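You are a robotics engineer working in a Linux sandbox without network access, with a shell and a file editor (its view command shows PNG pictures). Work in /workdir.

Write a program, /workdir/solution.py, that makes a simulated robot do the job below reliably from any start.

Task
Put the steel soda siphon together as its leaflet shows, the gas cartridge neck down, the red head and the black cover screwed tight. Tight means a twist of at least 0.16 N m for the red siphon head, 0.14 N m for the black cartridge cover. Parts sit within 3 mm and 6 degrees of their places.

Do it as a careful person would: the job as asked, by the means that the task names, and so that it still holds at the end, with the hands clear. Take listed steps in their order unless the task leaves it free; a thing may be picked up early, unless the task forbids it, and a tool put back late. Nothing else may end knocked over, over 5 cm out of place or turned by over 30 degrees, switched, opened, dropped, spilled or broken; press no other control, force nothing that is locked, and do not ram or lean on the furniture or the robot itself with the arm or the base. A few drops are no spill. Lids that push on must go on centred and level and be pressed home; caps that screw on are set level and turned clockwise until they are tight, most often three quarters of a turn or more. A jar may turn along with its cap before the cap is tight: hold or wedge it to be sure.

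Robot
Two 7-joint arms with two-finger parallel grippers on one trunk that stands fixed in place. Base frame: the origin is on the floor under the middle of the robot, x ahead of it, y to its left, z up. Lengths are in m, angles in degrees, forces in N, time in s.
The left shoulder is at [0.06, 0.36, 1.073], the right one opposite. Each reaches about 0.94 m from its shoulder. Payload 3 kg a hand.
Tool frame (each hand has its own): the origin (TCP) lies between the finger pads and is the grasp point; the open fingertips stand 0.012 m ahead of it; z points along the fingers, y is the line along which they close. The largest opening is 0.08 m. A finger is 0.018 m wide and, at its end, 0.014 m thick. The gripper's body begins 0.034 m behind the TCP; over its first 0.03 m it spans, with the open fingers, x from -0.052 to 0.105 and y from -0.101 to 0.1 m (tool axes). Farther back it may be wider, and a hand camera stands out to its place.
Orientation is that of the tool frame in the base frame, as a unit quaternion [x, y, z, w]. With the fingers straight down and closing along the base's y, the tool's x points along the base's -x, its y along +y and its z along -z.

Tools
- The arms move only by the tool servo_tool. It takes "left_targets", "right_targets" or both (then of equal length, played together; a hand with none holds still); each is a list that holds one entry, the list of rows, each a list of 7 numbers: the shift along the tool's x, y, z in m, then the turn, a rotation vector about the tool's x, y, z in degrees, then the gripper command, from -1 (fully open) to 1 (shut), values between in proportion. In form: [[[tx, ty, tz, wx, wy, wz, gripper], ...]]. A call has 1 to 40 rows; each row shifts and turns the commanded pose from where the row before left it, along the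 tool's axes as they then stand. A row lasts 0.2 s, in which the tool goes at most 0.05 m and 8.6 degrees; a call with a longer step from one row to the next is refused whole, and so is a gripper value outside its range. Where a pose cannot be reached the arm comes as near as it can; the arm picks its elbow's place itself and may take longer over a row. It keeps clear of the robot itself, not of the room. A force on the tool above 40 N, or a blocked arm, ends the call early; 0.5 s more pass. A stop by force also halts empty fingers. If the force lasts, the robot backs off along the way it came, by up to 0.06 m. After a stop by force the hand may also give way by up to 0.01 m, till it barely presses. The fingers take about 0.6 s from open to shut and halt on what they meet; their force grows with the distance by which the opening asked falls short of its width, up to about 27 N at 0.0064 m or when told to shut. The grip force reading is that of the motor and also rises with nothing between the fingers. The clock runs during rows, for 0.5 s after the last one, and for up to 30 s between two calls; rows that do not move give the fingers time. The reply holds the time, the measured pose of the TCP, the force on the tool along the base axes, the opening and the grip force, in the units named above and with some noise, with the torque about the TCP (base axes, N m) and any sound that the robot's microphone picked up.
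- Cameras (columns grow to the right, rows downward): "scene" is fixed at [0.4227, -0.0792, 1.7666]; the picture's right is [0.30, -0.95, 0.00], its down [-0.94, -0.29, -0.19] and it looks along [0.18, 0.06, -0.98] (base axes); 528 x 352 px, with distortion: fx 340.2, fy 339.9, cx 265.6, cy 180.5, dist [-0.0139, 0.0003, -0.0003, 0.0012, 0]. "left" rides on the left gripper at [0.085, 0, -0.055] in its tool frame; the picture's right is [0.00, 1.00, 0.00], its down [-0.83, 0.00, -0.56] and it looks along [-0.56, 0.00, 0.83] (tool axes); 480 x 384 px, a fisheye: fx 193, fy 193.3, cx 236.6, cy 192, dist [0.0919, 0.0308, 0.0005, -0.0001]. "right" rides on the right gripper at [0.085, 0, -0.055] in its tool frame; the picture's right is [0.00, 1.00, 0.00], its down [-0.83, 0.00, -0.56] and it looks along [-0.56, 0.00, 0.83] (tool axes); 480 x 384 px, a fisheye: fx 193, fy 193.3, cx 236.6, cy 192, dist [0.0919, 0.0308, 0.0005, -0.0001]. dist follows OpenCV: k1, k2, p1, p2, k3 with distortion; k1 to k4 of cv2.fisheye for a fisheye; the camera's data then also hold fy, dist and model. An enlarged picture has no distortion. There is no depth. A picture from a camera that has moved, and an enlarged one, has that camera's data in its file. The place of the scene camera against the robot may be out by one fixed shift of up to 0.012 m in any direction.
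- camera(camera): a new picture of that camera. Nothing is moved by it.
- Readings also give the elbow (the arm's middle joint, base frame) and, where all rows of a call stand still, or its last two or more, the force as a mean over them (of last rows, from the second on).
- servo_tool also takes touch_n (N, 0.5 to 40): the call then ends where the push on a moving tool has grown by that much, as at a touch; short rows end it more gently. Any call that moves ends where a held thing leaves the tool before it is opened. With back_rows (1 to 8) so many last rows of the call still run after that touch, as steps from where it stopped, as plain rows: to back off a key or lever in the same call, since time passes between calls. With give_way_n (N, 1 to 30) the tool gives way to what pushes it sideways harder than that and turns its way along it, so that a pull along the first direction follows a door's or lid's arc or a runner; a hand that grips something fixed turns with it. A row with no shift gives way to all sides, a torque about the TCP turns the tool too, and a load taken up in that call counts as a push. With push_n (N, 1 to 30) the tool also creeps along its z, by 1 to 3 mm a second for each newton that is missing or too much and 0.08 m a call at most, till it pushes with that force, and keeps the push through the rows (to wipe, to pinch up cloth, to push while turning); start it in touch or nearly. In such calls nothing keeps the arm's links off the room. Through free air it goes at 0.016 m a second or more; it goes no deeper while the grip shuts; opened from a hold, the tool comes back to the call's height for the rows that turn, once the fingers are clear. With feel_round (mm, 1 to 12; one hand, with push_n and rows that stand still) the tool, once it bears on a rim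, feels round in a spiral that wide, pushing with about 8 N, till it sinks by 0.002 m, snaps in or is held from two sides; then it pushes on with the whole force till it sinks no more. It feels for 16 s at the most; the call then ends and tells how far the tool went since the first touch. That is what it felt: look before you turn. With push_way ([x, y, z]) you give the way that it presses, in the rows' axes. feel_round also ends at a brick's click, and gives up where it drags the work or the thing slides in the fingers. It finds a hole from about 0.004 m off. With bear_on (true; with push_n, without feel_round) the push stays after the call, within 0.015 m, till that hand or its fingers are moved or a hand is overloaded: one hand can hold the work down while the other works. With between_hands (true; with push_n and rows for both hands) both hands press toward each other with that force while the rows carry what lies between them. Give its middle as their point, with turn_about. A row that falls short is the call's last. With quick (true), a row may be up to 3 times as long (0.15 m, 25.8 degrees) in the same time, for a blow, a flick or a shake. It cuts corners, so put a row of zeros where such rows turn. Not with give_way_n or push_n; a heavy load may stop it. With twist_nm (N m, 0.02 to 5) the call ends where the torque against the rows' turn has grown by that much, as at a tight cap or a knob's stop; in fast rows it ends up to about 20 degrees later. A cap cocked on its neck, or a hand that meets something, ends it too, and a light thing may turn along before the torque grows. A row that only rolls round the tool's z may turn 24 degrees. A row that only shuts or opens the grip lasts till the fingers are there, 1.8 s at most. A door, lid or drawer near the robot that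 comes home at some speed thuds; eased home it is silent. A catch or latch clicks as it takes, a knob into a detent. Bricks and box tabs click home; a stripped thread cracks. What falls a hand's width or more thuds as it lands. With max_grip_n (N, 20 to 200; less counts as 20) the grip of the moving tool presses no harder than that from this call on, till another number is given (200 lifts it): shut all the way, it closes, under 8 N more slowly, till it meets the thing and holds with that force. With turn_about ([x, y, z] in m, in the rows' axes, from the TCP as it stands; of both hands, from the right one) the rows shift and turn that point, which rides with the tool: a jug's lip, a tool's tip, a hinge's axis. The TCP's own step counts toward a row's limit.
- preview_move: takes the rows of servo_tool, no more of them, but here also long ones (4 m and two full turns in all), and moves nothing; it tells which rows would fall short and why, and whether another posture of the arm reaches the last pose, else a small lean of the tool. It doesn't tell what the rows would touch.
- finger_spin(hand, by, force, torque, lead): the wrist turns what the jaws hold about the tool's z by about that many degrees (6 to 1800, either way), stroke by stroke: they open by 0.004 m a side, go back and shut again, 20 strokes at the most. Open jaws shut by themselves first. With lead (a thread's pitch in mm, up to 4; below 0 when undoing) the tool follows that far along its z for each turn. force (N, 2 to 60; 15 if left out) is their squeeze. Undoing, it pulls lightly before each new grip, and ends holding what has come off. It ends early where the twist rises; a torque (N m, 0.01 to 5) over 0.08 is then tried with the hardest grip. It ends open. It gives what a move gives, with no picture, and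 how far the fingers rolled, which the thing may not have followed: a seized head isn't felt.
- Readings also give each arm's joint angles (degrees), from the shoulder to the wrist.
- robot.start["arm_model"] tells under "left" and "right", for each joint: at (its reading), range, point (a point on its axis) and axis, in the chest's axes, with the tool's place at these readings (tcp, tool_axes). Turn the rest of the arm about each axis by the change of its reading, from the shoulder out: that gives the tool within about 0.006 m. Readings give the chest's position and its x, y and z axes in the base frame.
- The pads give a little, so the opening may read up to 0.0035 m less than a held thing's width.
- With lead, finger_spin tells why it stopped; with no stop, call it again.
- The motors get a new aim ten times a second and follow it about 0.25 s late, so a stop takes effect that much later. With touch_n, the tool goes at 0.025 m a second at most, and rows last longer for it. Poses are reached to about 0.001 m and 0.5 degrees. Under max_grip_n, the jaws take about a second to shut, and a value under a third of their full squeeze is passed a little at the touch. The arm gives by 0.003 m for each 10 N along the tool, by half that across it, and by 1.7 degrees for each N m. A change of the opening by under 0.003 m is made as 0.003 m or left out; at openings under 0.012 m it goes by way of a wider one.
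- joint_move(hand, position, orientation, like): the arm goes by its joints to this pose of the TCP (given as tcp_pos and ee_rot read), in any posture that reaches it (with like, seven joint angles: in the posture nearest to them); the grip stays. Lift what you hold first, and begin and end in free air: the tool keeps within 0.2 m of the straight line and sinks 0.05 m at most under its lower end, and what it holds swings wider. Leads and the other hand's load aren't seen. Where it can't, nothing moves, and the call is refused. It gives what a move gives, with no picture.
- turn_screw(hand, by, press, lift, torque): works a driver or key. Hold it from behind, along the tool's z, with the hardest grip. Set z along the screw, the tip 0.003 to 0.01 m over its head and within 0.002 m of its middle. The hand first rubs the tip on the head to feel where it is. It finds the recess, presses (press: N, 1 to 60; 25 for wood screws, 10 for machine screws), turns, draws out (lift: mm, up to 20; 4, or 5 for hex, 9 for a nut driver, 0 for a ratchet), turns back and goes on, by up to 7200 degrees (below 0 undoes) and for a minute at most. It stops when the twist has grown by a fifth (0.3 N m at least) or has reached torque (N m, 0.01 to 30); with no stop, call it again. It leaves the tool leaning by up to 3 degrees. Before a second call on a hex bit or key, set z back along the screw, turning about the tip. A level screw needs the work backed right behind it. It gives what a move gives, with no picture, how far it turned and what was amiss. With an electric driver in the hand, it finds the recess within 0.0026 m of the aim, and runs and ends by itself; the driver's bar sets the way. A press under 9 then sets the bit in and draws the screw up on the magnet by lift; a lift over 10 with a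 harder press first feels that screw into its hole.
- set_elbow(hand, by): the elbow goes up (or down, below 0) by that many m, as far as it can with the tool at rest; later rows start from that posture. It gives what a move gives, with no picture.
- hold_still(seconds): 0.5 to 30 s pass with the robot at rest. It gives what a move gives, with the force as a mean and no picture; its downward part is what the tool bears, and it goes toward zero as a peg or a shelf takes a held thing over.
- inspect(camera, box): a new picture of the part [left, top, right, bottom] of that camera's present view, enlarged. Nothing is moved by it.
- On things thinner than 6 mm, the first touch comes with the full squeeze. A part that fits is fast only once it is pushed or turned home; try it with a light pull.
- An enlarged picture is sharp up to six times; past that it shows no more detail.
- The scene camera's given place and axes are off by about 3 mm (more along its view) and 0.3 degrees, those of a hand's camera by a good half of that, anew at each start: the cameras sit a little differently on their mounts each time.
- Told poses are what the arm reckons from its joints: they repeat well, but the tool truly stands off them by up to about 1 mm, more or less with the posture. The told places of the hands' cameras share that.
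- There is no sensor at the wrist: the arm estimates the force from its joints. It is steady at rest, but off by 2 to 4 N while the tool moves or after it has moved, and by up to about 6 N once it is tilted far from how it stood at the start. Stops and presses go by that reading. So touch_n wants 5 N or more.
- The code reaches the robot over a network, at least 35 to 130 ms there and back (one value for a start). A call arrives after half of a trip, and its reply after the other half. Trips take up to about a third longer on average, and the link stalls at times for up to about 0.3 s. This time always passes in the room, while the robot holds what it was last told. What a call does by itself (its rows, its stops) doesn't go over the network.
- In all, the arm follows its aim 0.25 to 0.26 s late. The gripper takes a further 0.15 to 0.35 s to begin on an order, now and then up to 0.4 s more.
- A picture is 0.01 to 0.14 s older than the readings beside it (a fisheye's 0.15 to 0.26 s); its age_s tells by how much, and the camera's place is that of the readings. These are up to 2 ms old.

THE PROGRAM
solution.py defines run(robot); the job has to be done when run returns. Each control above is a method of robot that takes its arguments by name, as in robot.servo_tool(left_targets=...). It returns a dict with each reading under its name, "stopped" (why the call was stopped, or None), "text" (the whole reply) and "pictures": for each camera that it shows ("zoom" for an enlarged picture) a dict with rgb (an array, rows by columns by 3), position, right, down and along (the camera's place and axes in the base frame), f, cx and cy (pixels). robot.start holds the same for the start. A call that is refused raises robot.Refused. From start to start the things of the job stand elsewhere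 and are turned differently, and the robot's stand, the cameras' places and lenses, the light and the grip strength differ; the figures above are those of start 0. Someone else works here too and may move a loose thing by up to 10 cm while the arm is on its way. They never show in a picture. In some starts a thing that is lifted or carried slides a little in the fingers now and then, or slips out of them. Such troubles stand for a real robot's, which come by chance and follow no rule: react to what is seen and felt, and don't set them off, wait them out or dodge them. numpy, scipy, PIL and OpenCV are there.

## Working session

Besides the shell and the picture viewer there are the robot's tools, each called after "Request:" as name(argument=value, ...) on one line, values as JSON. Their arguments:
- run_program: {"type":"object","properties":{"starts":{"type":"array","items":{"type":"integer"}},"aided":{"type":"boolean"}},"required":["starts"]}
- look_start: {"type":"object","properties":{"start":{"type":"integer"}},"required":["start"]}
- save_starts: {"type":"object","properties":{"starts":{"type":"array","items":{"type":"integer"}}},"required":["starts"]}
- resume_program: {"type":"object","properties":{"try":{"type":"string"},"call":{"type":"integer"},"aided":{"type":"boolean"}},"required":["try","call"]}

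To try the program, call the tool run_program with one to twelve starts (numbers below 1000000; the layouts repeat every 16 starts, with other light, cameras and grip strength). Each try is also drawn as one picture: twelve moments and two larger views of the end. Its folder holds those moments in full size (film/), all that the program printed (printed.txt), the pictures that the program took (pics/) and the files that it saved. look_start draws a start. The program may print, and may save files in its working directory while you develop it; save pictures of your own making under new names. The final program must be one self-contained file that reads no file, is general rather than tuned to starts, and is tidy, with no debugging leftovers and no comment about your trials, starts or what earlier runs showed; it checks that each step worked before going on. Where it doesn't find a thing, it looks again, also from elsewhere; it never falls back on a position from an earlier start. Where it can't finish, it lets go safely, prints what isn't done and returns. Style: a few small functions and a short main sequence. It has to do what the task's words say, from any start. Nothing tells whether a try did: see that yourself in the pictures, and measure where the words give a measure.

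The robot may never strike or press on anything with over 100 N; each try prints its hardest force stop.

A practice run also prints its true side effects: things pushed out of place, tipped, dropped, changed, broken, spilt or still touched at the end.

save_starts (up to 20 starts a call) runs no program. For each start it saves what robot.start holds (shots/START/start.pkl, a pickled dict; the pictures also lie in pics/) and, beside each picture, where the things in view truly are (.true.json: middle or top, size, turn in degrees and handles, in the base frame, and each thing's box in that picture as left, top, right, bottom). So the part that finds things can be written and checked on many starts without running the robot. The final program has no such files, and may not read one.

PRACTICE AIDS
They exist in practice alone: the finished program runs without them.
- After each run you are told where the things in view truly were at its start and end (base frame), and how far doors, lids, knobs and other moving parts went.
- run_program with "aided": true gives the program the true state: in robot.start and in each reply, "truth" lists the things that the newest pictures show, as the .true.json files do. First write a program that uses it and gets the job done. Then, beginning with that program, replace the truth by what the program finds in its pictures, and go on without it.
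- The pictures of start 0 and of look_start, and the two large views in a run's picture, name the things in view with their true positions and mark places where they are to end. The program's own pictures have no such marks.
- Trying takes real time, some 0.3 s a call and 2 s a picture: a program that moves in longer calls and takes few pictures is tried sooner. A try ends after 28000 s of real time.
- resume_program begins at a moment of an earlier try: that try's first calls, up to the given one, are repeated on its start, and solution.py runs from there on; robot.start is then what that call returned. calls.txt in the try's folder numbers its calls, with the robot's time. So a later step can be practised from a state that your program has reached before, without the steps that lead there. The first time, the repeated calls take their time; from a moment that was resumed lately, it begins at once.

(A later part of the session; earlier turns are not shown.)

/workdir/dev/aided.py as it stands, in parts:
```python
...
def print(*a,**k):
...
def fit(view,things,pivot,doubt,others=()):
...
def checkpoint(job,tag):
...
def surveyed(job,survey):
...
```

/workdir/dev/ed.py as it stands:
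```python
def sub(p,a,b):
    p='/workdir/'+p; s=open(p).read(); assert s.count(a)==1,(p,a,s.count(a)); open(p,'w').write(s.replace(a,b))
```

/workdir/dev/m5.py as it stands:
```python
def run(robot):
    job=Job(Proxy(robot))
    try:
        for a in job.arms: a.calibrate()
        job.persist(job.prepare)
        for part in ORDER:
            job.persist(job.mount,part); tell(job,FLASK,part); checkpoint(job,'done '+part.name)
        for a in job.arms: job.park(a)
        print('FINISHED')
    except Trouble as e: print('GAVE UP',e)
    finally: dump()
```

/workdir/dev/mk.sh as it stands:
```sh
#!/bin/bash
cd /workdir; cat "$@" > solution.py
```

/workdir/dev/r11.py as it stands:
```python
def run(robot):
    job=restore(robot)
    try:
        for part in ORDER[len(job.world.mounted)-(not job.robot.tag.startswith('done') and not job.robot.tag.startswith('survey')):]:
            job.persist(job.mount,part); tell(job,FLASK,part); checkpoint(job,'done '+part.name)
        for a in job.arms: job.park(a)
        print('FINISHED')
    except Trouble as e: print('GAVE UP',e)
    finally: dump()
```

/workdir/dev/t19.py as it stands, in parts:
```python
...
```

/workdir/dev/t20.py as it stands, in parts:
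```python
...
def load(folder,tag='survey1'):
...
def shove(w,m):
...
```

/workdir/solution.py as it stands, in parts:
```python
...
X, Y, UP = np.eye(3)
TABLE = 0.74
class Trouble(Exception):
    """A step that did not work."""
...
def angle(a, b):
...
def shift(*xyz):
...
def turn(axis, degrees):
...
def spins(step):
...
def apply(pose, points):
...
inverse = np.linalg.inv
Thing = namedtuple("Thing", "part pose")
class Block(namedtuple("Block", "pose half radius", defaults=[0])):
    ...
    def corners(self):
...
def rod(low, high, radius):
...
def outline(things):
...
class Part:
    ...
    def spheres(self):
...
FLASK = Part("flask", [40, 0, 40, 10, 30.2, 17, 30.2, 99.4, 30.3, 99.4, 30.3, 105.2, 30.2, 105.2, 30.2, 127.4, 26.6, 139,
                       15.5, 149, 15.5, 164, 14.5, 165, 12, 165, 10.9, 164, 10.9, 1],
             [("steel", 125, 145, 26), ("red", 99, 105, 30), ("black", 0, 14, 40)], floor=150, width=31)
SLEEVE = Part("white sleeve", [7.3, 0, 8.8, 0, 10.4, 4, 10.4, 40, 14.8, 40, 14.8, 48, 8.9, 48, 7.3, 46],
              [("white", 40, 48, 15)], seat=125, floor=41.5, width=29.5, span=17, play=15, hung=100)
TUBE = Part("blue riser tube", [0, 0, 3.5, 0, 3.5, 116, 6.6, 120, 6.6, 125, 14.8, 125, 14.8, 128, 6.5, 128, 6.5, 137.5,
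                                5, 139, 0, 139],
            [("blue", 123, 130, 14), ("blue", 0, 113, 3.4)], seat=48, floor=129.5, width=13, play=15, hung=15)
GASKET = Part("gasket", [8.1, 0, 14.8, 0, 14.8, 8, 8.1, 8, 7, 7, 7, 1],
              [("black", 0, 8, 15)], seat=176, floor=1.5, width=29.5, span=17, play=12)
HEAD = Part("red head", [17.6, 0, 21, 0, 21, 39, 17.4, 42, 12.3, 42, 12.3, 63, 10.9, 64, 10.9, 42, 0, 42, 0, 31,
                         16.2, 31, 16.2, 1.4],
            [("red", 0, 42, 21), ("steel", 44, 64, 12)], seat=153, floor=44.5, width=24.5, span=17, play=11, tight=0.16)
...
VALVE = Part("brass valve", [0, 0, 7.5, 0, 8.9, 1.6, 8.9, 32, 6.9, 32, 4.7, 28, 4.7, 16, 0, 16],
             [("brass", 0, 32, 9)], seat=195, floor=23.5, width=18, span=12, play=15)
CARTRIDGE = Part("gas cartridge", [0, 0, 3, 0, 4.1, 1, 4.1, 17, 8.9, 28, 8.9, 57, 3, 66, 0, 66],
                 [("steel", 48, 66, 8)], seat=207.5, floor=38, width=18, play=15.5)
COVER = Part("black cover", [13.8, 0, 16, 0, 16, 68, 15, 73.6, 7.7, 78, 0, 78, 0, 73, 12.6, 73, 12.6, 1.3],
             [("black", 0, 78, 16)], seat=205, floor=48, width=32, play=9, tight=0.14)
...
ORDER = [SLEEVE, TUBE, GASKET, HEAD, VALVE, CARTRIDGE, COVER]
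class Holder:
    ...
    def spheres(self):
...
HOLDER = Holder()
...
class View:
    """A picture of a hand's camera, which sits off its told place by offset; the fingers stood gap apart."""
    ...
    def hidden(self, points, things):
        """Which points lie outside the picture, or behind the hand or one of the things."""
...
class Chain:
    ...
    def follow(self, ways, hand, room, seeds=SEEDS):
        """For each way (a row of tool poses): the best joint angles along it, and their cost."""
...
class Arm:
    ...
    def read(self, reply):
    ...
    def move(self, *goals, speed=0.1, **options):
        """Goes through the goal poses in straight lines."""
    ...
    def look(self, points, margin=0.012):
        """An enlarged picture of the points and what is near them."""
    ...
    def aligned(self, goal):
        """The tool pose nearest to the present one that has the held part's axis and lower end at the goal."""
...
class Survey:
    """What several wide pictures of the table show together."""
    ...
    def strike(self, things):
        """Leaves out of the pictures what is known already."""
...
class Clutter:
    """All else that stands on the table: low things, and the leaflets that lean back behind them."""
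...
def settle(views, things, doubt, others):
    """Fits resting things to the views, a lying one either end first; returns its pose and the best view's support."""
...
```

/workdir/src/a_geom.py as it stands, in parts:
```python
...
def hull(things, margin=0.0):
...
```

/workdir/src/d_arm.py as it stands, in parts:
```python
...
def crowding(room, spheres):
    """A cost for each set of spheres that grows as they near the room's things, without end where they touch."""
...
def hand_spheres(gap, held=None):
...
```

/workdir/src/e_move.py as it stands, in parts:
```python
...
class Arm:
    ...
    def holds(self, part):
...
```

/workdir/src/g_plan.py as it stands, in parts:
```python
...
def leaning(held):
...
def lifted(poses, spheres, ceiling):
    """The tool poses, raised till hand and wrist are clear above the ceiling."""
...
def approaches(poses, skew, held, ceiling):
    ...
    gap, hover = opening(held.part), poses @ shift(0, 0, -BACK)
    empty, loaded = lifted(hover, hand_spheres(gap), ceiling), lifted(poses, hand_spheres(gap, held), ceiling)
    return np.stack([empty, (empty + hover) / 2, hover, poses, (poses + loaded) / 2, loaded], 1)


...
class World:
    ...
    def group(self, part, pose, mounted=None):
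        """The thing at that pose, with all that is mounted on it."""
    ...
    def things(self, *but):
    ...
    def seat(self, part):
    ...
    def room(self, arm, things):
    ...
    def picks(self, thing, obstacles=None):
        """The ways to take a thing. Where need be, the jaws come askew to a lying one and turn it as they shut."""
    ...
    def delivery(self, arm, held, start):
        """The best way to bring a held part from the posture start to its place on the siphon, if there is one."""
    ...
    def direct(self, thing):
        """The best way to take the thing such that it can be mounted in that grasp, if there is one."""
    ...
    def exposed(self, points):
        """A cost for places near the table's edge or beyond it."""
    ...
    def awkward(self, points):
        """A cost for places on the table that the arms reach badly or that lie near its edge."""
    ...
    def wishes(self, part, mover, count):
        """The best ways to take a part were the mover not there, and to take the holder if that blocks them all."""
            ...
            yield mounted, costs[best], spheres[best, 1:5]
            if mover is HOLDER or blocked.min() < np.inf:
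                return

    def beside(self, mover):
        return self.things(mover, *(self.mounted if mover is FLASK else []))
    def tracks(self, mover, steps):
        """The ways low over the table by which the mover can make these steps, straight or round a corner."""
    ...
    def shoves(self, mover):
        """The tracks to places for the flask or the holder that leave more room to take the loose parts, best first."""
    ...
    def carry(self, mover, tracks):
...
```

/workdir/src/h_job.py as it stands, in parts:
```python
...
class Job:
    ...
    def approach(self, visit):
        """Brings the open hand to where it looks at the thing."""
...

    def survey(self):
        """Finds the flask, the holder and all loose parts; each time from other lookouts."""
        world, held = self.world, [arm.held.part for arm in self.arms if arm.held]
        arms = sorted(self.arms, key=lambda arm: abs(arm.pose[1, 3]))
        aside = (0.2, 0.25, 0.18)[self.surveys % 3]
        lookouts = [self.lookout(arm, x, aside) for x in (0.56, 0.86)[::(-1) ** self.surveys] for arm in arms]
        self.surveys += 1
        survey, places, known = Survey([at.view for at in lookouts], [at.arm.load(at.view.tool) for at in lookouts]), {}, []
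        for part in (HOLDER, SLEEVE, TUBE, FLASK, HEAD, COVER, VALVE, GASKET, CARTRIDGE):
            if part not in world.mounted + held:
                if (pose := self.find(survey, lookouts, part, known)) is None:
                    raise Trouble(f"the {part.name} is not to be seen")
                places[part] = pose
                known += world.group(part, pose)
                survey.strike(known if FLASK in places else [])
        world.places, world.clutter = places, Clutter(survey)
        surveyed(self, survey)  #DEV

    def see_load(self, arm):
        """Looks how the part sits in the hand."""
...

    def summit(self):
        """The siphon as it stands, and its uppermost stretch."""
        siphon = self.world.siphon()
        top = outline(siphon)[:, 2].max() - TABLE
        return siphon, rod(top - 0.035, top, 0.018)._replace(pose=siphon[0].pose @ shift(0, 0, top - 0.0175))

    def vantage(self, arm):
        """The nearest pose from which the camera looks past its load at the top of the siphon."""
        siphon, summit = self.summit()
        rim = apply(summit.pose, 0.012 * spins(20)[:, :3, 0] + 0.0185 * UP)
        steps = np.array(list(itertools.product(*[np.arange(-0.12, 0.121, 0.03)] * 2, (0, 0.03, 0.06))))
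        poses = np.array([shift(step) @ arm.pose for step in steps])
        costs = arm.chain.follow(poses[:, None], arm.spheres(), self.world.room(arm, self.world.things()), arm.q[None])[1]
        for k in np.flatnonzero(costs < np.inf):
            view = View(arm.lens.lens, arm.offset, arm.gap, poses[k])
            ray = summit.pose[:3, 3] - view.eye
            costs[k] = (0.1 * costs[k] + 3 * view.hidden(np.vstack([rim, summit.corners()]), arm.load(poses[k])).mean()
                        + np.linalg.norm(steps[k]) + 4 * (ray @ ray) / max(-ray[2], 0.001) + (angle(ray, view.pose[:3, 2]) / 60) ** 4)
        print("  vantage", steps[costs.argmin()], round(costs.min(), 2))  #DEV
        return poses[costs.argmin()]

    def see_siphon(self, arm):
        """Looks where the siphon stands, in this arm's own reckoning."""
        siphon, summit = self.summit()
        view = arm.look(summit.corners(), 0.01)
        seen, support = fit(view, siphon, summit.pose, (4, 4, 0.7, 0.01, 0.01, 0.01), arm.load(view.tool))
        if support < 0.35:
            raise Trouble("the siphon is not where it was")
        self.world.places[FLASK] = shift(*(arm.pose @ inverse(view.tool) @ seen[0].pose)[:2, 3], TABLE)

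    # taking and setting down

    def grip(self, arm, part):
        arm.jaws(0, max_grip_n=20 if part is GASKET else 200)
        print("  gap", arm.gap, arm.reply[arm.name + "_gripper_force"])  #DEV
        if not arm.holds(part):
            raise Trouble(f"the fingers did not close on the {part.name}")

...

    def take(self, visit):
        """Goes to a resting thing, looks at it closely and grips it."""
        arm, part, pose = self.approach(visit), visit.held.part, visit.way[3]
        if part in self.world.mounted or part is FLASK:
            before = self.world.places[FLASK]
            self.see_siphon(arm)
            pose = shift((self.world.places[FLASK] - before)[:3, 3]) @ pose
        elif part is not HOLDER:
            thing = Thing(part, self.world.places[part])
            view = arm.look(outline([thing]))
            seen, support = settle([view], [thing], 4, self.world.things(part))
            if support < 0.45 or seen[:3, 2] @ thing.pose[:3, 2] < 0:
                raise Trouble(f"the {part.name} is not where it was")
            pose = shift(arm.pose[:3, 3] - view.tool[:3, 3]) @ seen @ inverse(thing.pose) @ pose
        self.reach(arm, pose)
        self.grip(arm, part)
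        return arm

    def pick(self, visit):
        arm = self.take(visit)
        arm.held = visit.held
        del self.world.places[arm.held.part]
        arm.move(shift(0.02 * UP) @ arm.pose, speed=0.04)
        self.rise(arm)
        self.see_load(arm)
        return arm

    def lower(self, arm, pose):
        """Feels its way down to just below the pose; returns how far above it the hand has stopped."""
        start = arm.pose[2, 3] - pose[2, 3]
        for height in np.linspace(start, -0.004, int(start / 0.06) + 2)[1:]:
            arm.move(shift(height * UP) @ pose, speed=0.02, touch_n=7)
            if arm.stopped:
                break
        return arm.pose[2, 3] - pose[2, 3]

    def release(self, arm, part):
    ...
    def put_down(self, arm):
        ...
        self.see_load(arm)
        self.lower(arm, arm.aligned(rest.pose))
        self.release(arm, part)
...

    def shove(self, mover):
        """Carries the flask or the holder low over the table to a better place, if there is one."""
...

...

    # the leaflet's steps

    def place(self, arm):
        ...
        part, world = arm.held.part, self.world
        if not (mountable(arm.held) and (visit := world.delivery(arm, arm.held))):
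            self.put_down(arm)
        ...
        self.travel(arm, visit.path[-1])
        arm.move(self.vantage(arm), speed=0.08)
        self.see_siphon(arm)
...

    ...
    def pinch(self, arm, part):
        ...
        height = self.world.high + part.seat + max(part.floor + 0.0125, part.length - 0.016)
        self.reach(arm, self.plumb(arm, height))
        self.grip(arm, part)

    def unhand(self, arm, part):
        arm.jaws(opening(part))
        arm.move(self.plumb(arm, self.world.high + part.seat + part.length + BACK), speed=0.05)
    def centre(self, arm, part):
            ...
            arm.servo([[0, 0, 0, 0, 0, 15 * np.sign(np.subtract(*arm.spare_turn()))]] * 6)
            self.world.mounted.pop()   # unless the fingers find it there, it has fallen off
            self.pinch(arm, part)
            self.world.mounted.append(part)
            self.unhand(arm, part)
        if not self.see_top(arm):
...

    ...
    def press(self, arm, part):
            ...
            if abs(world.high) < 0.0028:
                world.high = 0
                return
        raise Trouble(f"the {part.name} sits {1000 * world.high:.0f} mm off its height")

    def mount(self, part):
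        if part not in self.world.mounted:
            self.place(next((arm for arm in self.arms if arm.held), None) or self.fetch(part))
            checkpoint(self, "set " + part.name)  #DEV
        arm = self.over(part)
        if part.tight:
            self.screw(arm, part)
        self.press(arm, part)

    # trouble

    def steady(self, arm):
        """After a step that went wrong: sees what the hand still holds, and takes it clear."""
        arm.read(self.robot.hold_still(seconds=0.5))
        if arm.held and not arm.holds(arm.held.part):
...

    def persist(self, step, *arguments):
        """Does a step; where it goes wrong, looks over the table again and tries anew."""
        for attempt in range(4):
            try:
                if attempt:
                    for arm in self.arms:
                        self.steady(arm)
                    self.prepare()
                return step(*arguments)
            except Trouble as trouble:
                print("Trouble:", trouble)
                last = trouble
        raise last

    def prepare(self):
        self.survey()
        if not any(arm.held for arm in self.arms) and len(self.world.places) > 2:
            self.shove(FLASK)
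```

```bash
cd /workdir; python3 - <<'P'
import sys; sys.path.insert(0,'dev')
from ed import sub
sub('src/g_plan.py','''            if mover is HOLDER or blocked.min() < np.inf:
                return
''','''            if mover is HOLDER or blocked.min() < np.inf:
                return
            mounted = [*mounted, part]   # the holder has to be put back afterwards
''')
# ---- job
J='src/h_job.py'
s=open(J).read()
def between(a,b,new):
    global s
    i=s.index(a); j=s.index(b,i) if b else len(s); s=s[:i]+new+s[j:]
between('    def survey(self):','    def see_load','''    def survey(self):
        """Finds the flask, the holder and the loose parts, each time from other lookouts."""
        world, held = self.world, [arm.held.part for arm in self.arms if arm.held]
        arms = sorted(self.arms, key=lambda arm: abs(arm.pose[1, 3]))
        aside = (0.2, 0.25, 0.18)[self.surveys % 3]
        lookouts = [self.lookout(arm, x, aside) for x in (0.56, 0.86)[::(-1) ** self.surveys] for arm in arms]
        self.surveys += 1
        survey, known = Survey([at.view for at in lookouts], [at.arm.load(at.view.tool) for at in lookouts]), []
        for part in (HOLDER, SLEEVE, TUBE, FLASK, HEAD, COVER, VALVE, GASKET, CARTRIDGE):
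            if part not in world.mounted + held and (pose := self.find(survey, lookouts, part, known)) is not None:
                world.places[part] = pose
                known += world.group(part, pose)
                survey.strike(known if part not in (HOLDER, SLEEVE, TUBE) else [])
            elif part in (HOLDER, FLASK):
                raise Trouble(f"the {part.name} is not to be seen")
        world.clutter = Clutter(survey)
        surveyed(self, survey)  #DEV

''')
between('    def summit(self):','    # taking and setting','''    def summit(self):
        """The siphon without the cartridge, which may lean a little, and its uppermost stretch."""
        siphon = [thing for thing in self.world.siphon() if thing.part is not CARTRIDGE]
        top, depth = outline(siphon)[:, 2].max() - TABLE, 0.05 if VALVE in self.world.mounted else 0.035
        return siphon, rod(top - depth, top, 0.018)._replace(pose=siphon[0].pose @ shift(0, 0, top - depth / 2))

    def vantage(self, arm):
        """The nearest pose from which the camera looks past its load at the top of the siphon."""
        world, summit = self.world, self.summit()[1]
        points = np.vstack([apply(summit.pose, 0.012 * spins(20)[:, :3, 0] + summit.half), summit.corners()])
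        moves = list(itertools.product(*[np.arange(-0.12, 0.121, 0.04)] * 2, (0, 0.04), (0, 20, 40)))
        poses = np.array([shift(step) @ arm.pose @ turn(Y, np.copysign(tilt, leaning(arm.held))) for *step, tilt in moves])
        costs = 0.1 * arm.chain.follow(poses[:, None], arm.spheres(), world.room(arm, world.things()), arm.q[None])[1]
        costs += np.linalg.norm(moves * np.array([1, 1, 1, 0.003]), axis=1) + world.exposed(poses[:, :3, 3]) / 2
        costs += 0.2 * world.whim * world.chance.random(len(costs))
        for k in np.flatnonzero(costs < np.inf):
            view = View(arm.lens.lens, arm.offset, arm.gap, poses[k])
            ray = summit.pose[:3, 3] - view.eye
            costs[k] += (3 * view.hidden(points, arm.load(poses[k])).mean() + 4 * (ray @ ray) / max(-ray[2], 0.001)
                         + (angle(ray, view.pose[:3, 2]) / 60) ** 4)
        print("  vantage", np.array(moves[costs.argmin()]), round(costs.min(), 2))  #DEV
        return poses[costs.argmin()] if costs.min() < np.inf else arm.pose

    def see_siphon(self, arm):
        """Looks where the siphon stands, in this arm's own reckoning; returns how far that is from where it was."""
        (siphon, summit), before = self.summit(), self.world.places[FLASK]
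        view = arm.look(summit.corners(), 0.01)
        others = arm.load(view.tool) + self.world.siphon()[len(siphon):]
        seen, support = fit(view, siphon, summit.pose, (4, 4, 0.7, 0.01, 0.01, 0.01), others)
        print("  siphon", round(support, 2), (seen[0].pose - siphon[0].pose)[:3, 3] * 1000)  #DEV
        if support < 0.35:
            raise Trouble("the siphon is not where it was")
        self.world.places[FLASK] = shift(*(arm.pose @ inverse(view.tool) @ seen[0].pose)[:2, 3], TABLE)
        return (self.world.places[FLASK] - before)[:3, 3]

''')
between('    def take(self, visit):','    def pick(','''    def take(self, visit):
        """Goes to a resting thing, looks at it closely and grips it."""
        arm, part, pose = self.approach(visit), visit.held.part, visit.way[3]
        if part in self.world.mounted or part is FLASK:
            pose = shift(self.see_siphon(arm)) @ pose
        elif part is not HOLDER:
            thing = Thing(part, self.world.places.pop(part))
            view = arm.look(outline([thing]))
            seen, support = settle([view], [thing], 4, self.world.things())
            print("  close", round(support, 2), (seen - thing.pose)[:3, 3] * 1000)  #DEV
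            if support < 0.45 or seen[:3, 2] @ thing.pose[:3, 2] < 0:
                raise Trouble(f"the {part.name} is not where it was")
            pose = shift(arm.pose[:3, 3] - view.tool[:3, 3]) @ seen @ inverse(thing.pose) @ pose
        self.reach(arm, pose)
        self.grip(arm, part)
        return arm

''')
s=s.replace("        del self.world.places[arm.held.part]\n","")
s=s.replace('''        self.see_load(arm)
        self.lower(arm, arm.aligned(rest.pose))''','''        self.lower(arm, arm.aligned(rest.pose))''')
between('    def shove(self, mover):','    # the leaflet','''    def shove(self, mover, tracks=None):
        """Carries the flask or the holder low over the table along one of the tracks, or else to a better place."""
        world = self.world
        if not (plan := world.carry(mover, world.shoves(mover) if tracks is None else tracks)):
            return False
        visit, track = plan
        print("shove", mover.name, visit.arm.name, round(leaning(visit.held)), track[1], track[2], round(visit.cost, 2))  #DEV
        arm = self.take(visit)
        start = arm.pose
        try:
            arm.move(*[shift(point) @ start for point in track], speed=0.04)
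        finally:
            step = (arm.pose - start)[:3, 3] * [1, 1, 0]
            world.places[mover] = shift(step) @ world.places[mover]
            world.borrowed += step * (mover is HOLDER)
            if arm.holds(visit.held.part):
                self.lower(arm, shift(step) @ start)
        self.release(arm, visit.held.part)
        return True

    def put_back(self):
        """Returns the holder to its place, if it had to make room."""
        world = self.world
        if np.linalg.norm(world.borrowed) > 0.03:
            self.shove(HOLDER, world.tracks(HOLDER, -np.outer([1, 0.85, 0.7], world.borrowed)))

    def fetch(self, part):
        """Takes the part in a grasp in which it can be mounted; for that it may have to move things about first."""
        world = self.world
        for _ in range(5):
            thing = Thing(part, world.places[part])
            if visit := world.direct(thing):
                print("fetch", part.name, visit.arm.name, "lean", round(leaning(visit.held)), round(visit.cost, 2))  #DEV
                return self.pick(visit)
            if picks := world.picks(thing):
                print("aside", part.name, picks[0].arm.name, round(leaning(picks[0].held)), round(picks[0].cost, 2))  #DEV
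                self.put_down(self.pick(picks[0]))
            elif not (self.shove(FLASK) or self.shove(HOLDER)):
                break
        raise Trouble(f"no way to take the {part.name}")

''')
s=s.replace("world.delivery(arm, arm.held))","world.delivery(arm, arm.held, arm.q))")
between('        arm.move(self.vantage(arm), speed=0.08)','        self.see_load(arm)\n        pose = arm.aligned','''        start = arm.pose
        arm.move(self.vantage(arm), speed=0.08)
        self.see_siphon(arm)
        above = outline(world.siphon())[:, 2].max() - TABLE - part.seat + 0.012
        arm.move(start, speed=0.08)
        arm.move(arm.aligned(shift(above * UP) @ world.seat(part).pose), speed=0.05)
''')
s=s.replace('''        self.reach(arm, self.plumb(arm, height))
        self.grip(arm, part)
''','''        self.reach(arm, self.plumb(arm, height))
        self.world.mounted.pop()   # unless the fingers find it there, it has fallen off
        self.grip(arm, part)
        self.world.mounted.append(part)
''')
s=s.replace('''            self.world.mounted.pop()   # unless the fingers find it there, it has fallen off
            self.pinch(arm, part)
            self.world.mounted.append(part)
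''','''            self.pinch(arm, part)
''')
s=s.replace('''                world.high = 0
                return
        raise Trouble(f"the {part.name} sits {1000 * world.high:.0f} mm off its height")
''','''                world.high = 0
                return
            if world.high < 0:
                world.high = 0
                raise Trouble(f"the {world.mounted.pop().name} is not on the siphon")
        raise Trouble(f"the {part.name} stands {1000 * world.high:.0f} mm too high")
''')
between('    def mount(self, part):','    # trouble','''    def mount(self, part):
        """One step of the leaflet."""
        world, holding = self.world, [arm for arm in self.arms if arm.held]
        if holding or part in world.places:
            self.place(holding[0] if holding else self.fetch(part))
            checkpoint(self, "set " + part.name)  #DEV
        elif part not in world.mounted:   # not on the table: it may have dropped into its place
            world.mounted.append(part)
        arm = self.over(part)
        if part.tight:
            self.screw(arm, part)
        self.press(arm, part)

''')
between('    def persist(self',None,'''    def persist(self, step, *arguments):
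        """Does a step; where it goes wrong, looks over the table again and tries in another way."""
        for attempt in range(8):
            self.world.whim = 0.5 * attempt
            try:
                if attempt:
                    for arm in self.arms:
                        self.steady(arm)
                    self.survey()
                for arm in self.arms:
                    if arm.held and attempt % 3 == 0:
                        self.put_down(arm)
                return step(*arguments)
            except (Trouble, self.robot.Refused) as trouble:
                print("Trouble:", last := trouble)
        raise Trouble(last)

    def prepare(self):
        """Finds everything, and stands the flask where there is room to work."""
        if not self.surveys:
            self.survey()
        for part in ORDER:
            if part not in self.world.places:
                raise Trouble(f"the {part.name} is not to be seen")
        self.shove(FLASK)
''')
open(J,'w').write(s)
sub('dev/m5.py',"job.persist(job.mount,part); tell","job.persist(job.mount,part); job.persist(job.put_back); tell")
sub('dev/r11.py',"job.persist(job.mount,part); tell","job.persist(job.mount,part); job.persist(job.put_back); tell")
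P
cd dev;  OMP_NUM_THREADS=1 timeout 500 python3 t20.py 49; cd ..; dev/mk.sh src/[a-h]_*.py dev/aided.py dev/m5.py; python3 -m pyflakes solution.py 2>/dev/null | head
```

```text
49 1: eeve:l15/2.0 tube:l15/1.6 sket:l0/4.9 head:l-30/1.3 alve:l-15/1.4 [flask l15 [-10.  14.] via [-10.   0.   1.] now 30.1] [tube  l-15 [-4. -6.] via [-2. -3.  1.] now 13.7] idge:l30/2.1 [back None ] [flask l-60 [0. 4.] via [0. 2. 1.] now 13.2] over:NONE [back None ] 31 s
```

```bash
cd /workdir/dev; cat > t27.py <<'P'
from t20 import *
a=sys.argv[1]
f=sorted(glob.glob(f'/workdir/runs/*_start{a}/survey1.pkl'))[-1][:-12]; job,s=load(f); w=job.world
for p in ORDER[:5]: del w.places[p]; w.mounted.append(p)
wi=[x for part in (CARTRIDGE,COVER) for x in w.wishes(part,FLASK,150)]
print([(len(m),len(c)) for m,c,sp in wi])
for y in (0.12,0.14,0.16,0.18,0.2,0.22,-0.16,-0.18):
    st=np.array([-0.1,y,0]); pose=shift(st)@w.places[FLASK]
    print(y,[round(float((c+crowding(hull(w.group(FLASK,pose,m),0.006),sp).max(1)).min()),1) for m,c,sp in wi],w.awkward(pose[:3,3]),len(w.tracks(FLASK,st[None])))
P
OMP_NUM_THREADS=1 python3 t27.py 49
```

```text
[(5, 37), (6, 12), (6, 2)]
0.12 [5.1, 1.6, 5.8] 1.093251065757812 1
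0.14 [5.2, 1.6, 5.4] 1.276552151259438 1
0.16 [5.6, 1.5, 5.3] 1.5403545626302675 1
0.18 [6.1, 1.5, 5.3] 1.921867550970582 1
0.2 [5.5, 0.9, 5.3] 2.476257549715024 1
0.22 [5.3, 0.3, 5.3] 3.285595593701759 0
-0.16 [4.7, 0.1, inf] 0.8000042459827572 3
-0.18 [4.7, 0.1, 7.0] 1.049599019934715 0
```

```bash
cd /workdir; python3 - <<'P'
import sys; sys.path.insert(0,'dev')
from ed import sub
sub('src/g_plan.py','''    empty, loaded = lifted(hover, hand_spheres(gap), ceiling), lifted(poses, hand_spheres(gap, held), ceiling)
''','''    empty = lifted(hover, hand_spheres(gap), ceiling)
    loaded = lifted(poses, hand_spheres(gap, held), ceiling) if held.part in ORDER else hover
''')
P
cd dev; (OMP_NUM_THREADS=1 timeout 500 python3 t20.py 49 34 > /tmp/p1.txt 2>&1 &) ; OMP_NUM_THREADS=1 timeout 500 python3 t20.py 52 57 55 > /tmp/p2.txt 2>&1; sleep 5; cat /tmp/p1.txt /tmp/p2.txt
```

```text
49 1: eeve:l15/2.0 tube:l15/1.6 sket:l0/4.9 head:l-30/1.3 alve:l-15/1.4 [flask l15 [-10.  14.] via [-10.   0.   1.] now 30.1] [tube  l0 [-4. -6.] via [-2. -3.  1.] now 13.7] idge:l30/2.1 [back [0.02 0.03 0.01] ] [aside l-135/3.8 -> 3.6] over:l-90/2.9 34 s
34 2: [flask l0 [-10. -16.] via [-5. -8.  5.] now 30.2] eeve:l0/1.9 tube:l15/1.7 sket:l-30/4.7 head:r60/2.6 alve:l-15/1.6 idge:l-45/2.1 [flask l-60 [ 4. 22.] via [ 2. 11.  1.] now 12.8] over:r-75/3.1 22 s
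52 4: [flask r15 [-2.  4.] via [-1.  2.  1.] now 27.7] eeve:r15/2.1 tube:l15/1.7 sket:r-45/3.9 head:l-75/3.3 [flask r15 [-14. -16.] via [-7. -8.  1.] now 16.3] [aside r-60/6.5 -> 2.7] alve:r-15/1.8 idge:r-15/1.0 over:r-90/3.9 28 s
57 9: [flask r15 [-16.  18.] via [-16.   0.   5.] now 19.3] eeve:l-30/2.2 tube:l30/2.0 sket:r-45/4.1 head:l-15/1.2 alve:r0/1.6 idge:r15/0.8 over:r-90/3.2 19 s
55 7: [flask r0 [-4.  8.] via [-2.  4.  1.] now 28.8] eeve:r-15/2.1 tube:l15/1.6 sket:r-45/3.9 head:r45/2.8 alve:r-30/3.5 idge:r0/0.7 [aside r90/2.4 -> 3.2] over:l45/2.5 43 s
```

```bash
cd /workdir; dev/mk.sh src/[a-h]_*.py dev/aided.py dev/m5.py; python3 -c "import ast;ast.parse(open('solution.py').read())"
```

```text
(no output)
```

Request:
run_program(starts=[49,52,57,55,50,58], aided=true)

```text
start 49: the program ran to its end; ended at 864 s after 526 calls; force stops 0; side effects: none; picture: runs/043_start49/film.png
truly, at the start (base frame, m): steel siphon flask middle [0.741, 0.052, 0.822], turned -168.0 degrees; white level sleeve middle [0.758, 0.164, 0.864], turned -95.0 degrees; blue riser tube middle [0.814, 0.159, 0.824], turned -95.0 degrees; siphon gasket middle [0.743, 0.256, 0.744], turned 14.0 degrees; brass gas valve middle [0.631, -0.097, 0.756], turned 44.0 degrees; gas cartridge middle [0.886, 0.183, 0.773], turned 83.0 degrees; red siphon head middle [0.624, 0.079, 0.772], turned -74.0 degrees; black cartridge cover middle [0.878, 0.05, 0.756], turned 33.0 degrees; empanada middle [0.697, 0.375, 0.759], turned -86.0 degrees; empanada middle [0.78, 0.375, 0.759], turned -93.0 degrees; tube holder middle [0.786, 0.161, 0.81], turned -95.0 degrees; baking tray middle [0.775, 0.375, 0.745], turned -90.0 degrees; empanada box left front ear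 middle [0.646, 0.542, 0.741], turned to -0.0 degrees (shut 90.0, open 0.0); empanada box inner wall middle [0.775, 0.493, 0.741], turned to 0.0 degrees (shut 90.0, open 0.0); empanada middle [0.863, 0.375, 0.759], turned -88.0 degrees; empanada box wall top middle [0.775, 0.518, 0.741], turned to -0.0 degrees (shut 90.0, open 0.0)
truly, at the end (base frame, m): steel siphon flask middle [0.639, 0.179, 0.822], turned 6.0 degrees; white level sleeve middle [0.639, 0.179, 0.889], turned 67.0 degrees; blue riser tube middle [0.639, 0.179, 0.858], turned 78.0 degrees; siphon gasket middle [0.639, 0.179, 0.92], turned -156.0 degrees; brass gas valve middle [0.639, 0.179, 0.951], turned 12.0 degrees; gas cartridge middle [0.639, 0.178, 0.98], turned 0.0 degrees; red siphon head middle [0.638, 0.176, 0.925], turned 86.0 degrees; black cartridge cover middle [0.639, 0.179, 0.984], turned -102.0 degrees
truly, parts that move: empanada box left front ear turns from 90 (shut) to 0 (open) degrees: -0 at the start, -0 to -0 on the way, -0 at the end; empanada box inner wall turns from 90 (shut) to 0 (open) degrees: 0 at the start, 0 to 0 on the way, 0 at the end; empanada box wall top turns from 90 (shut) to 0 (open) degrees: -0 at the start, -0 to -0 on the way, -0 at the end; empanada box front wall turns from 90 (shut) to 0 (open) degrees: -0 at the start, -0 to -0 on the way, -0 at the end
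aside black cover left -135 3.97
FINISHED

start 52: the program ran to its end; ended at 881 s after 564 calls; force stops 1, the hardest at 40 N; side effects: none; picture: runs/043_start52/film.png
truly, at the start (base frame, m): steel siphon flask middle [0.758, -0.093, 0.822], turned -93.0 degrees; white level sleeve middle [0.69, 0.036, 0.864], turned -61.0 degrees; blue riser tube middle [0.739, 0.062, 0.824], turned -61.0 degrees; siphon gasket middle [0.568, 0.03, 0.744], turned 82.0 degrees; brass gas valve middle [0.872, 0.007, 0.756], turned -16.0 degrees; gas cartridge middle [0.561, -0.055, 0.773], turned 160.0 degrees; red siphon head middle [0.609, -0.143, 0.76], turned -93.0 degrees; black cartridge cover middle [0.797, -0.175, 0.756], turned 177.0 degrees; empanada middle [0.647, 0.225, 0.759], turned -86.0 degrees; tube holder middle [0.714, 0.049, 0.81], turned -61.0 degrees; empanada middle [0.73, 0.225, 0.759], turned -93.0 degrees; baking tray middle [0.725, 0.225, 0.745], turned -90.0 degrees; empanada box left front ear middle [0.596, 0.392, 0.741], turned to -0.0 degrees (shut 90.0, open 0.0); cartridge holder middle [0.705, -0.215, 0.753], turned -90.0 degrees; empanada box inner wall middle [0.725, 0.343, 0.741], turned to 0.0 degrees (shut 90.0, open 0.0); empanada box wall top middle [0.725, 0.368, 0.741], turned to -0.0 degrees (shut 90.0, open 0.0)
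truly, at the end (base frame, m): steel siphon flask middle [0.632, -0.269, 0.822], turned -124.0 degrees; white level sleeve middle [0.633, -0.269, 0.889], turned -80.0 degrees; blue riser tube middle [0.633, -0.268, 0.858], turned -141.0 degrees; siphon gasket middle [0.633, -0.269, 0.92], turned 27.0 degrees; brass gas valve middle [0.633, -0.268, 0.951], turned 4.0 degrees; gas cartridge middle [0.634, -0.268, 0.98], turned 140.0 degrees; red siphon head middle [0.63, -0.268, 0.925], turned -13.0 degrees; black cartridge cover middle [0.632, -0.269, 0.984], turned 75.0 degrees; empanada box left front ear middle [0.596, 0.392, 0.741], turned to -0.0 degrees (shut 90.0, open 0.0); empanada box left side middle [0.596, 0.493, 0.741], turned to 0.0 degrees (shut 90.0, open 0.0)
truly, parts that move: empanada box left front ear turns from 90 (shut) to 0 (open) degrees: -0 at the start, -0 to -0 on the way, -0 at the end; empanada box inner wall turns from 90 (shut) to 0 (open) degrees: 0 at the start, 0 to 0 on the way, 0 at the end; empanada box wall top turns from 90 (shut) to 0 (open) degrees: -0 at the start, -0 to -0 on the way, -0 at the end; empanada box left side turns from 90 (shut) to 0 (open) degrees: 0 at the start, 0 to 0 on the way, 0 at the end
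Trouble: stopped in row 8 (right hand): the held thing left the tool; the commanded pose is now the measured one
aside brass valve right -60 5.05
FINISHED

start 57: the program ran to its end; ended at 873 s after 526 calls; force stops 0; side effects: none; picture: runs/043_start57/film.png
truly, at the start (base frame, m): steel siphon flask middle [0.758, -0.04, 0.822], turned 73.0 degrees; white level sleeve middle [0.778, 0.074, 0.864], turned -85.0 degrees; blue riser tube middle [0.834, 0.079, 0.824], turned -85.0 degrees; siphon gasket middle [0.765, -0.241, 0.744], turned 148.0 degrees; brass gas valve middle [0.644, -0.178, 0.756], turned 51.0 degrees; gas cartridge middle [0.84, -0.196, 0.773], turned -147.0 degrees; red siphon head middle [0.662, 0.024, 0.772], turned -91.0 degrees; black cartridge cover middle [0.776, -0.136, 0.756], turned 14.0 degrees; empanada middle [0.647, 0.275, 0.759], turned -86.0 degrees; empanada middle [0.73, 0.275, 0.759], turned -93.0 degrees; baking tray middle [0.725, 0.275, 0.745], turned -90.0 degrees; empanada box left front ear middle [0.596, 0.442, 0.741], turned to -0.0 degrees (shut 90.0, open 0.0); empanada box inner wall middle [0.725, 0.393, 0.741], turned to 0.0 degrees (shut 90.0, open 0.0); empanada middle [0.813, 0.275, 0.759], turned -88.0 degrees; empanada box wall top middle [0.725, 0.418, 0.741], turned to -0.0 degrees (shut 90.0, open 0.0); empanada box front wall middle [0.725, 0.444, 0.741], turned to -0.0 degrees (shut 90.0, open 0.0)
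truly, at the end (base frame, m): steel siphon flask middle [0.61, 0.146, 0.822], turned -1.0 degrees; brass gas valve middle [0.61, 0.146, 0.951], turned 89.0 degrees; gas cartridge middle [0.61, 0.145, 0.98], turned -125.0 degrees; red siphon head middle [0.612, 0.147, 0.925], turned -156.0 degrees; black cartridge cover middle [0.61, 0.146, 0.984], turned -114.0 degrees; empanada box left front ear middle [0.596, 0.442, 0.741], turned to -0.0 degrees (shut 90.0, open 0.0); empanada box left side middle [0.596, 0.543, 0.741], turned to 0.0 degrees (shut 90.0, open 0.0)
truly, parts that move: empanada box left front ear turns from 90 (shut) to 0 (open) degrees: -0 at the start, -0 to -0 on the way, -0 at the end; empanada box inner wall turns from 90 (shut) to 0 (open) degrees: 0 at the start, 0 to 0 on the way, 0 at the end; empanada box wall top turns from 90 (shut) to 0 (open) degrees: -0 at the start, -0 to -0 on the way, -0 at the end; empanada box front wall turns from 90 (shut) to 0 (open) degrees: -0 at the start, -0 to -0 on the way, -0 at the end; empanada box left side turns from 90 (shut) to 0 (open) degrees: 0 at the start, 0 to 0 on the way, 0 at the end; empanada box right front ear turns from 90 (shut) to 0 (open) degrees: -0 at the start, -0 to -0 on the way, -0 at the end
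Trouble: the siphon is not where it was
FINISHED

start 55: the program ran to its end; ended at 873 s after 560 calls; force stops 0; side effects: none; picture: runs/043_start55/film.png
truly, at the start (base frame, m): steel siphon flask middle [0.688, -0.073, 0.822], turned 82.0 degrees; white level sleeve middle [0.637, 0.112, 0.864], turned -94.0 degrees; blue riser tube middle [0.692, 0.108, 0.824], turned -94.0 degrees; siphon gasket middle [0.608, -0.209, 0.744], turned 41.0 degrees; brass gas valve middle [0.832, -0.033, 0.756], turned -166.0 degrees; gas cartridge middle [0.734, -0.248, 0.773], turned -114.0 degrees; red siphon head middle [0.542, 0.059, 0.76], turned -83.0 degrees; black cartridge cover middle [0.823, -0.123, 0.756], turned 144.0 degrees; empanada middle [0.647, 0.275, 0.759], turned -86.0 degrees; empanada middle [0.73, 0.275, 0.759], turned -93.0 degrees; tube holder middle [0.664, 0.11, 0.81], turned -94.0 degrees; empanada box left front ear middle [0.596, 0.442, 0.741], turned to -0.0 degrees (shut 90.0, open 0.0); baking tray middle [0.725, 0.275, 0.745], turned -90.0 degrees; cartridge holder middle [0.705, -0.165, 0.753], turned -90.0 degrees; empanada box inner wall middle [0.725, 0.393, 0.741], turned to 0.0 degrees (shut 90.0, open 0.0); empanada box wall top middle [0.725, 0.418, 0.741], turned to -0.0 degrees (shut 90.0, open 0.0)
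truly, at the end (base frame, m): steel siphon flask middle [0.653, 0.017, 0.822], turned 59.0 degrees; white level sleeve middle [0.654, 0.017, 0.889], turned -128.0 degrees; blue riser tube middle [0.654, 0.017, 0.858], turned -118.0 degrees; siphon gasket middle [0.655, 0.017, 0.92], turned 20.0 degrees; brass gas valve middle [0.654, 0.017, 0.951], turned -125.0 degrees; gas cartridge middle [0.654, 0.018, 0.98], turned -100.0 degrees; red siphon head middle [0.656, 0.018, 0.925], turned -156.0 degrees; black cartridge cover middle [0.653, 0.017, 0.984], turned -47.0 degrees; empanada box left front ear middle [0.596, 0.442, 0.741], turned to -0.0 degrees (shut 90.0, open 0.0); empanada box left side middle [0.596, 0.543, 0.741], turned to 0.0 degrees (shut 90.0, open 0.0)
truly, parts that move: empanada box left front ear turns from 90 (shut) to 0 (open) degrees: -0 at the start, -0 to -0 on the way, -0 at the end; empanada box inner wall turns from 90 (shut) to 0 (open) degrees: 0 at the start, 0 to 0 on the way, 0 at the end; empanada box wall top turns from 90 (shut) to 0 (open) degrees: -0 at the start, -0 to -0 on the way, -0 at the end; empanada box left side turns from 90 (shut) to 0 (open) degrees: 0 at the start, 0 to 0 on the way, 0 at the end; empanada box front wall turns from 90 (shut) to 0 (open) degrees: -0 at the start, -0 to -0 on the way, -0 at the end
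Trouble: the gasket is not where it was
FINISHED

start 50: the program ran to its end; ended at 798 s after 493 calls; force stops 0; side effects: none; picture: runs/043_start50/film.png
truly, at the start (base frame, m): steel siphon flask middle [0.715, 0.042, 0.822], turned -87.0 degrees; white level sleeve middle [0.747, 0.194, 0.864], turned -105.0 degrees; blue riser tube middle [0.801, 0.179, 0.824], turned -105.0 degrees; siphon gasket middle [0.798, 0.075, 0.744], turned 173.0 degrees; brass gas valve middle [0.603, 0.257, 0.756], turned 75.0 degrees; gas cartridge middle [0.854, 0.07, 0.773], turned 26.0 degrees; red siphon head middle [0.605, 0.128, 0.76], turned -144.0 degrees; black cartridge cover middle [0.803, -0.068, 0.756], turned 179.0 degrees; empanada middle [0.647, 0.375, 0.759], turned -86.0 degrees; empanada box left front ear middle [0.596, 0.542, 0.741], turned to -0.0 degrees (shut 90.0, open 0.0); empanada middle [0.73, 0.375, 0.759], turned -93.0 degrees; baking tray middle [0.725, 0.375, 0.745], turned -90.0 degrees; empanada box inner wall middle [0.725, 0.493, 0.741], turned to 0.0 degrees (shut 90.0, open 0.0); empanada box left side middle [0.596, 0.643, 0.741], turned to 0.0 degrees (shut 90.0, open 0.0); cartridge holder middle [0.705, -0.065, 0.753], turned -90.0 degrees; empanada box wall top middle [0.725, 0.518, 0.741], turned to -0.0 degrees (shut 90.0, open 0.0)
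truly, at the end (base frame, m): steel siphon flask middle [0.611, 0.191, 0.822], turned -135.0 degrees; white level sleeve middle [0.611, 0.19, 0.889], turned -176.0 degrees; blue riser tube middle [0.611, 0.191, 0.858], turned 165.0 degrees; siphon gasket middle [0.611, 0.19, 0.92], turned 82.0 degrees; brass gas valve middle [0.611, 0.19, 0.951], turned 6.0 degrees; gas cartridge middle [0.611, 0.19, 0.98], turned 44.0 degrees; red siphon head middle [0.613, 0.192, 0.925], turned -157.0 degrees; black cartridge cover middle [0.611, 0.191, 0.984], turned -101.0 degrees; empanada box left front ear middle [0.596, 0.542, 0.741], turned to -0.0 degrees (shut 90.0, open 0.0); empanada middle [0.647, 0.375, 0.759], turned -86.0 degrees
truly, parts that move: empanada box left front ear turns from 90 (shut) to 0 (open) degrees: -0 at the start, -0 to -0 on the way, -0 at the end; empanada box inner wall turns from 90 (shut) to 0 (open) degrees: 0 at the start, 0 to 0 on the way, 0 at the end; empanada box left side turns from 90 (shut) to 0 (open) degrees: 0 at the start, 0 to 0 on the way, 0 at the end; empanada box wall top turns from 90 (shut) to 0 (open) degrees: -0 at the start, -0 to -0 on the way, -0 at the end
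FINISHED

start 58: the program ran to its end; ended at 749 s after 475 calls; force stops 1, the hardest at 40 N; side effects: none; picture: runs/043_start58/film.png
truly, at the start (base frame, m): steel siphon flask middle [0.668, 0.15, 0.822], turned -179.0 degrees; white level sleeve middle [0.792, 0.255, 0.864], turned -115.0 degrees; blue riser tube middle [0.843, 0.231, 0.824], turned -115.0 degrees; siphon gasket middle [0.627, 0.253, 0.744], turned 12.0 degrees; brass gas valve middle [0.772, 0.053, 0.756], turned 7.0 degrees; gas cartridge middle [0.827, 0.108, 0.773], turned 13.0 degrees; red siphon head middle [0.646, -0.093, 0.76], turned -121.0 degrees; black cartridge cover middle [0.649, 0.036, 0.756], turned 103.0 degrees; empanada middle [0.697, 0.425, 0.759], turned -86.0 degrees; tube holder middle [0.817, 0.243, 0.81], turned -115.0 degrees; empanada middle [0.78, 0.425, 0.759], turned -93.0 degrees; baking tray middle [0.775, 0.425, 0.745], turned -90.0 degrees; empanada box left front ear middle [0.646, 0.592, 0.741], turned to -0.0 degrees (shut 90.0, open 0.0); cartridge holder middle [0.755, -0.015, 0.753], turned -90.0 degrees
truly, at the end (base frame, m): steel siphon flask middle [0.702, 0.196, 0.822], turned 127.0 degrees; white level sleeve middle [0.702, 0.196, 0.889], turned 152.0 degrees; blue riser tube middle [0.702, 0.196, 0.858], turned -152.0 degrees; siphon gasket middle [0.702, 0.195, 0.92], turned -58.0 degrees; brass gas valve middle [0.702, 0.196, 0.951], turned 41.0 degrees; gas cartridge middle [0.703, 0.196, 0.98], turned 33.0 degrees; red siphon head middle [0.704, 0.194, 0.925], turned 137.0 degrees; black cartridge cover middle [0.702, 0.196, 0.984], turned -117.0 degrees
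truly, parts that move: empanada box left front ear turns from 90 (shut) to 0 (open) degrees: -0 at the start, -0 to -0 on the way, -0 at the end; empanada box inner wall turns from 90 (shut) to 0 (open) degrees: 0 at the start, 0 to 0 on the way, 0 at the end; empanada box wall top turns from 90 (shut) to 0 (open) degrees: -0 at the start, -0 to -0 on the way, -0 at the end
FINISHED
```

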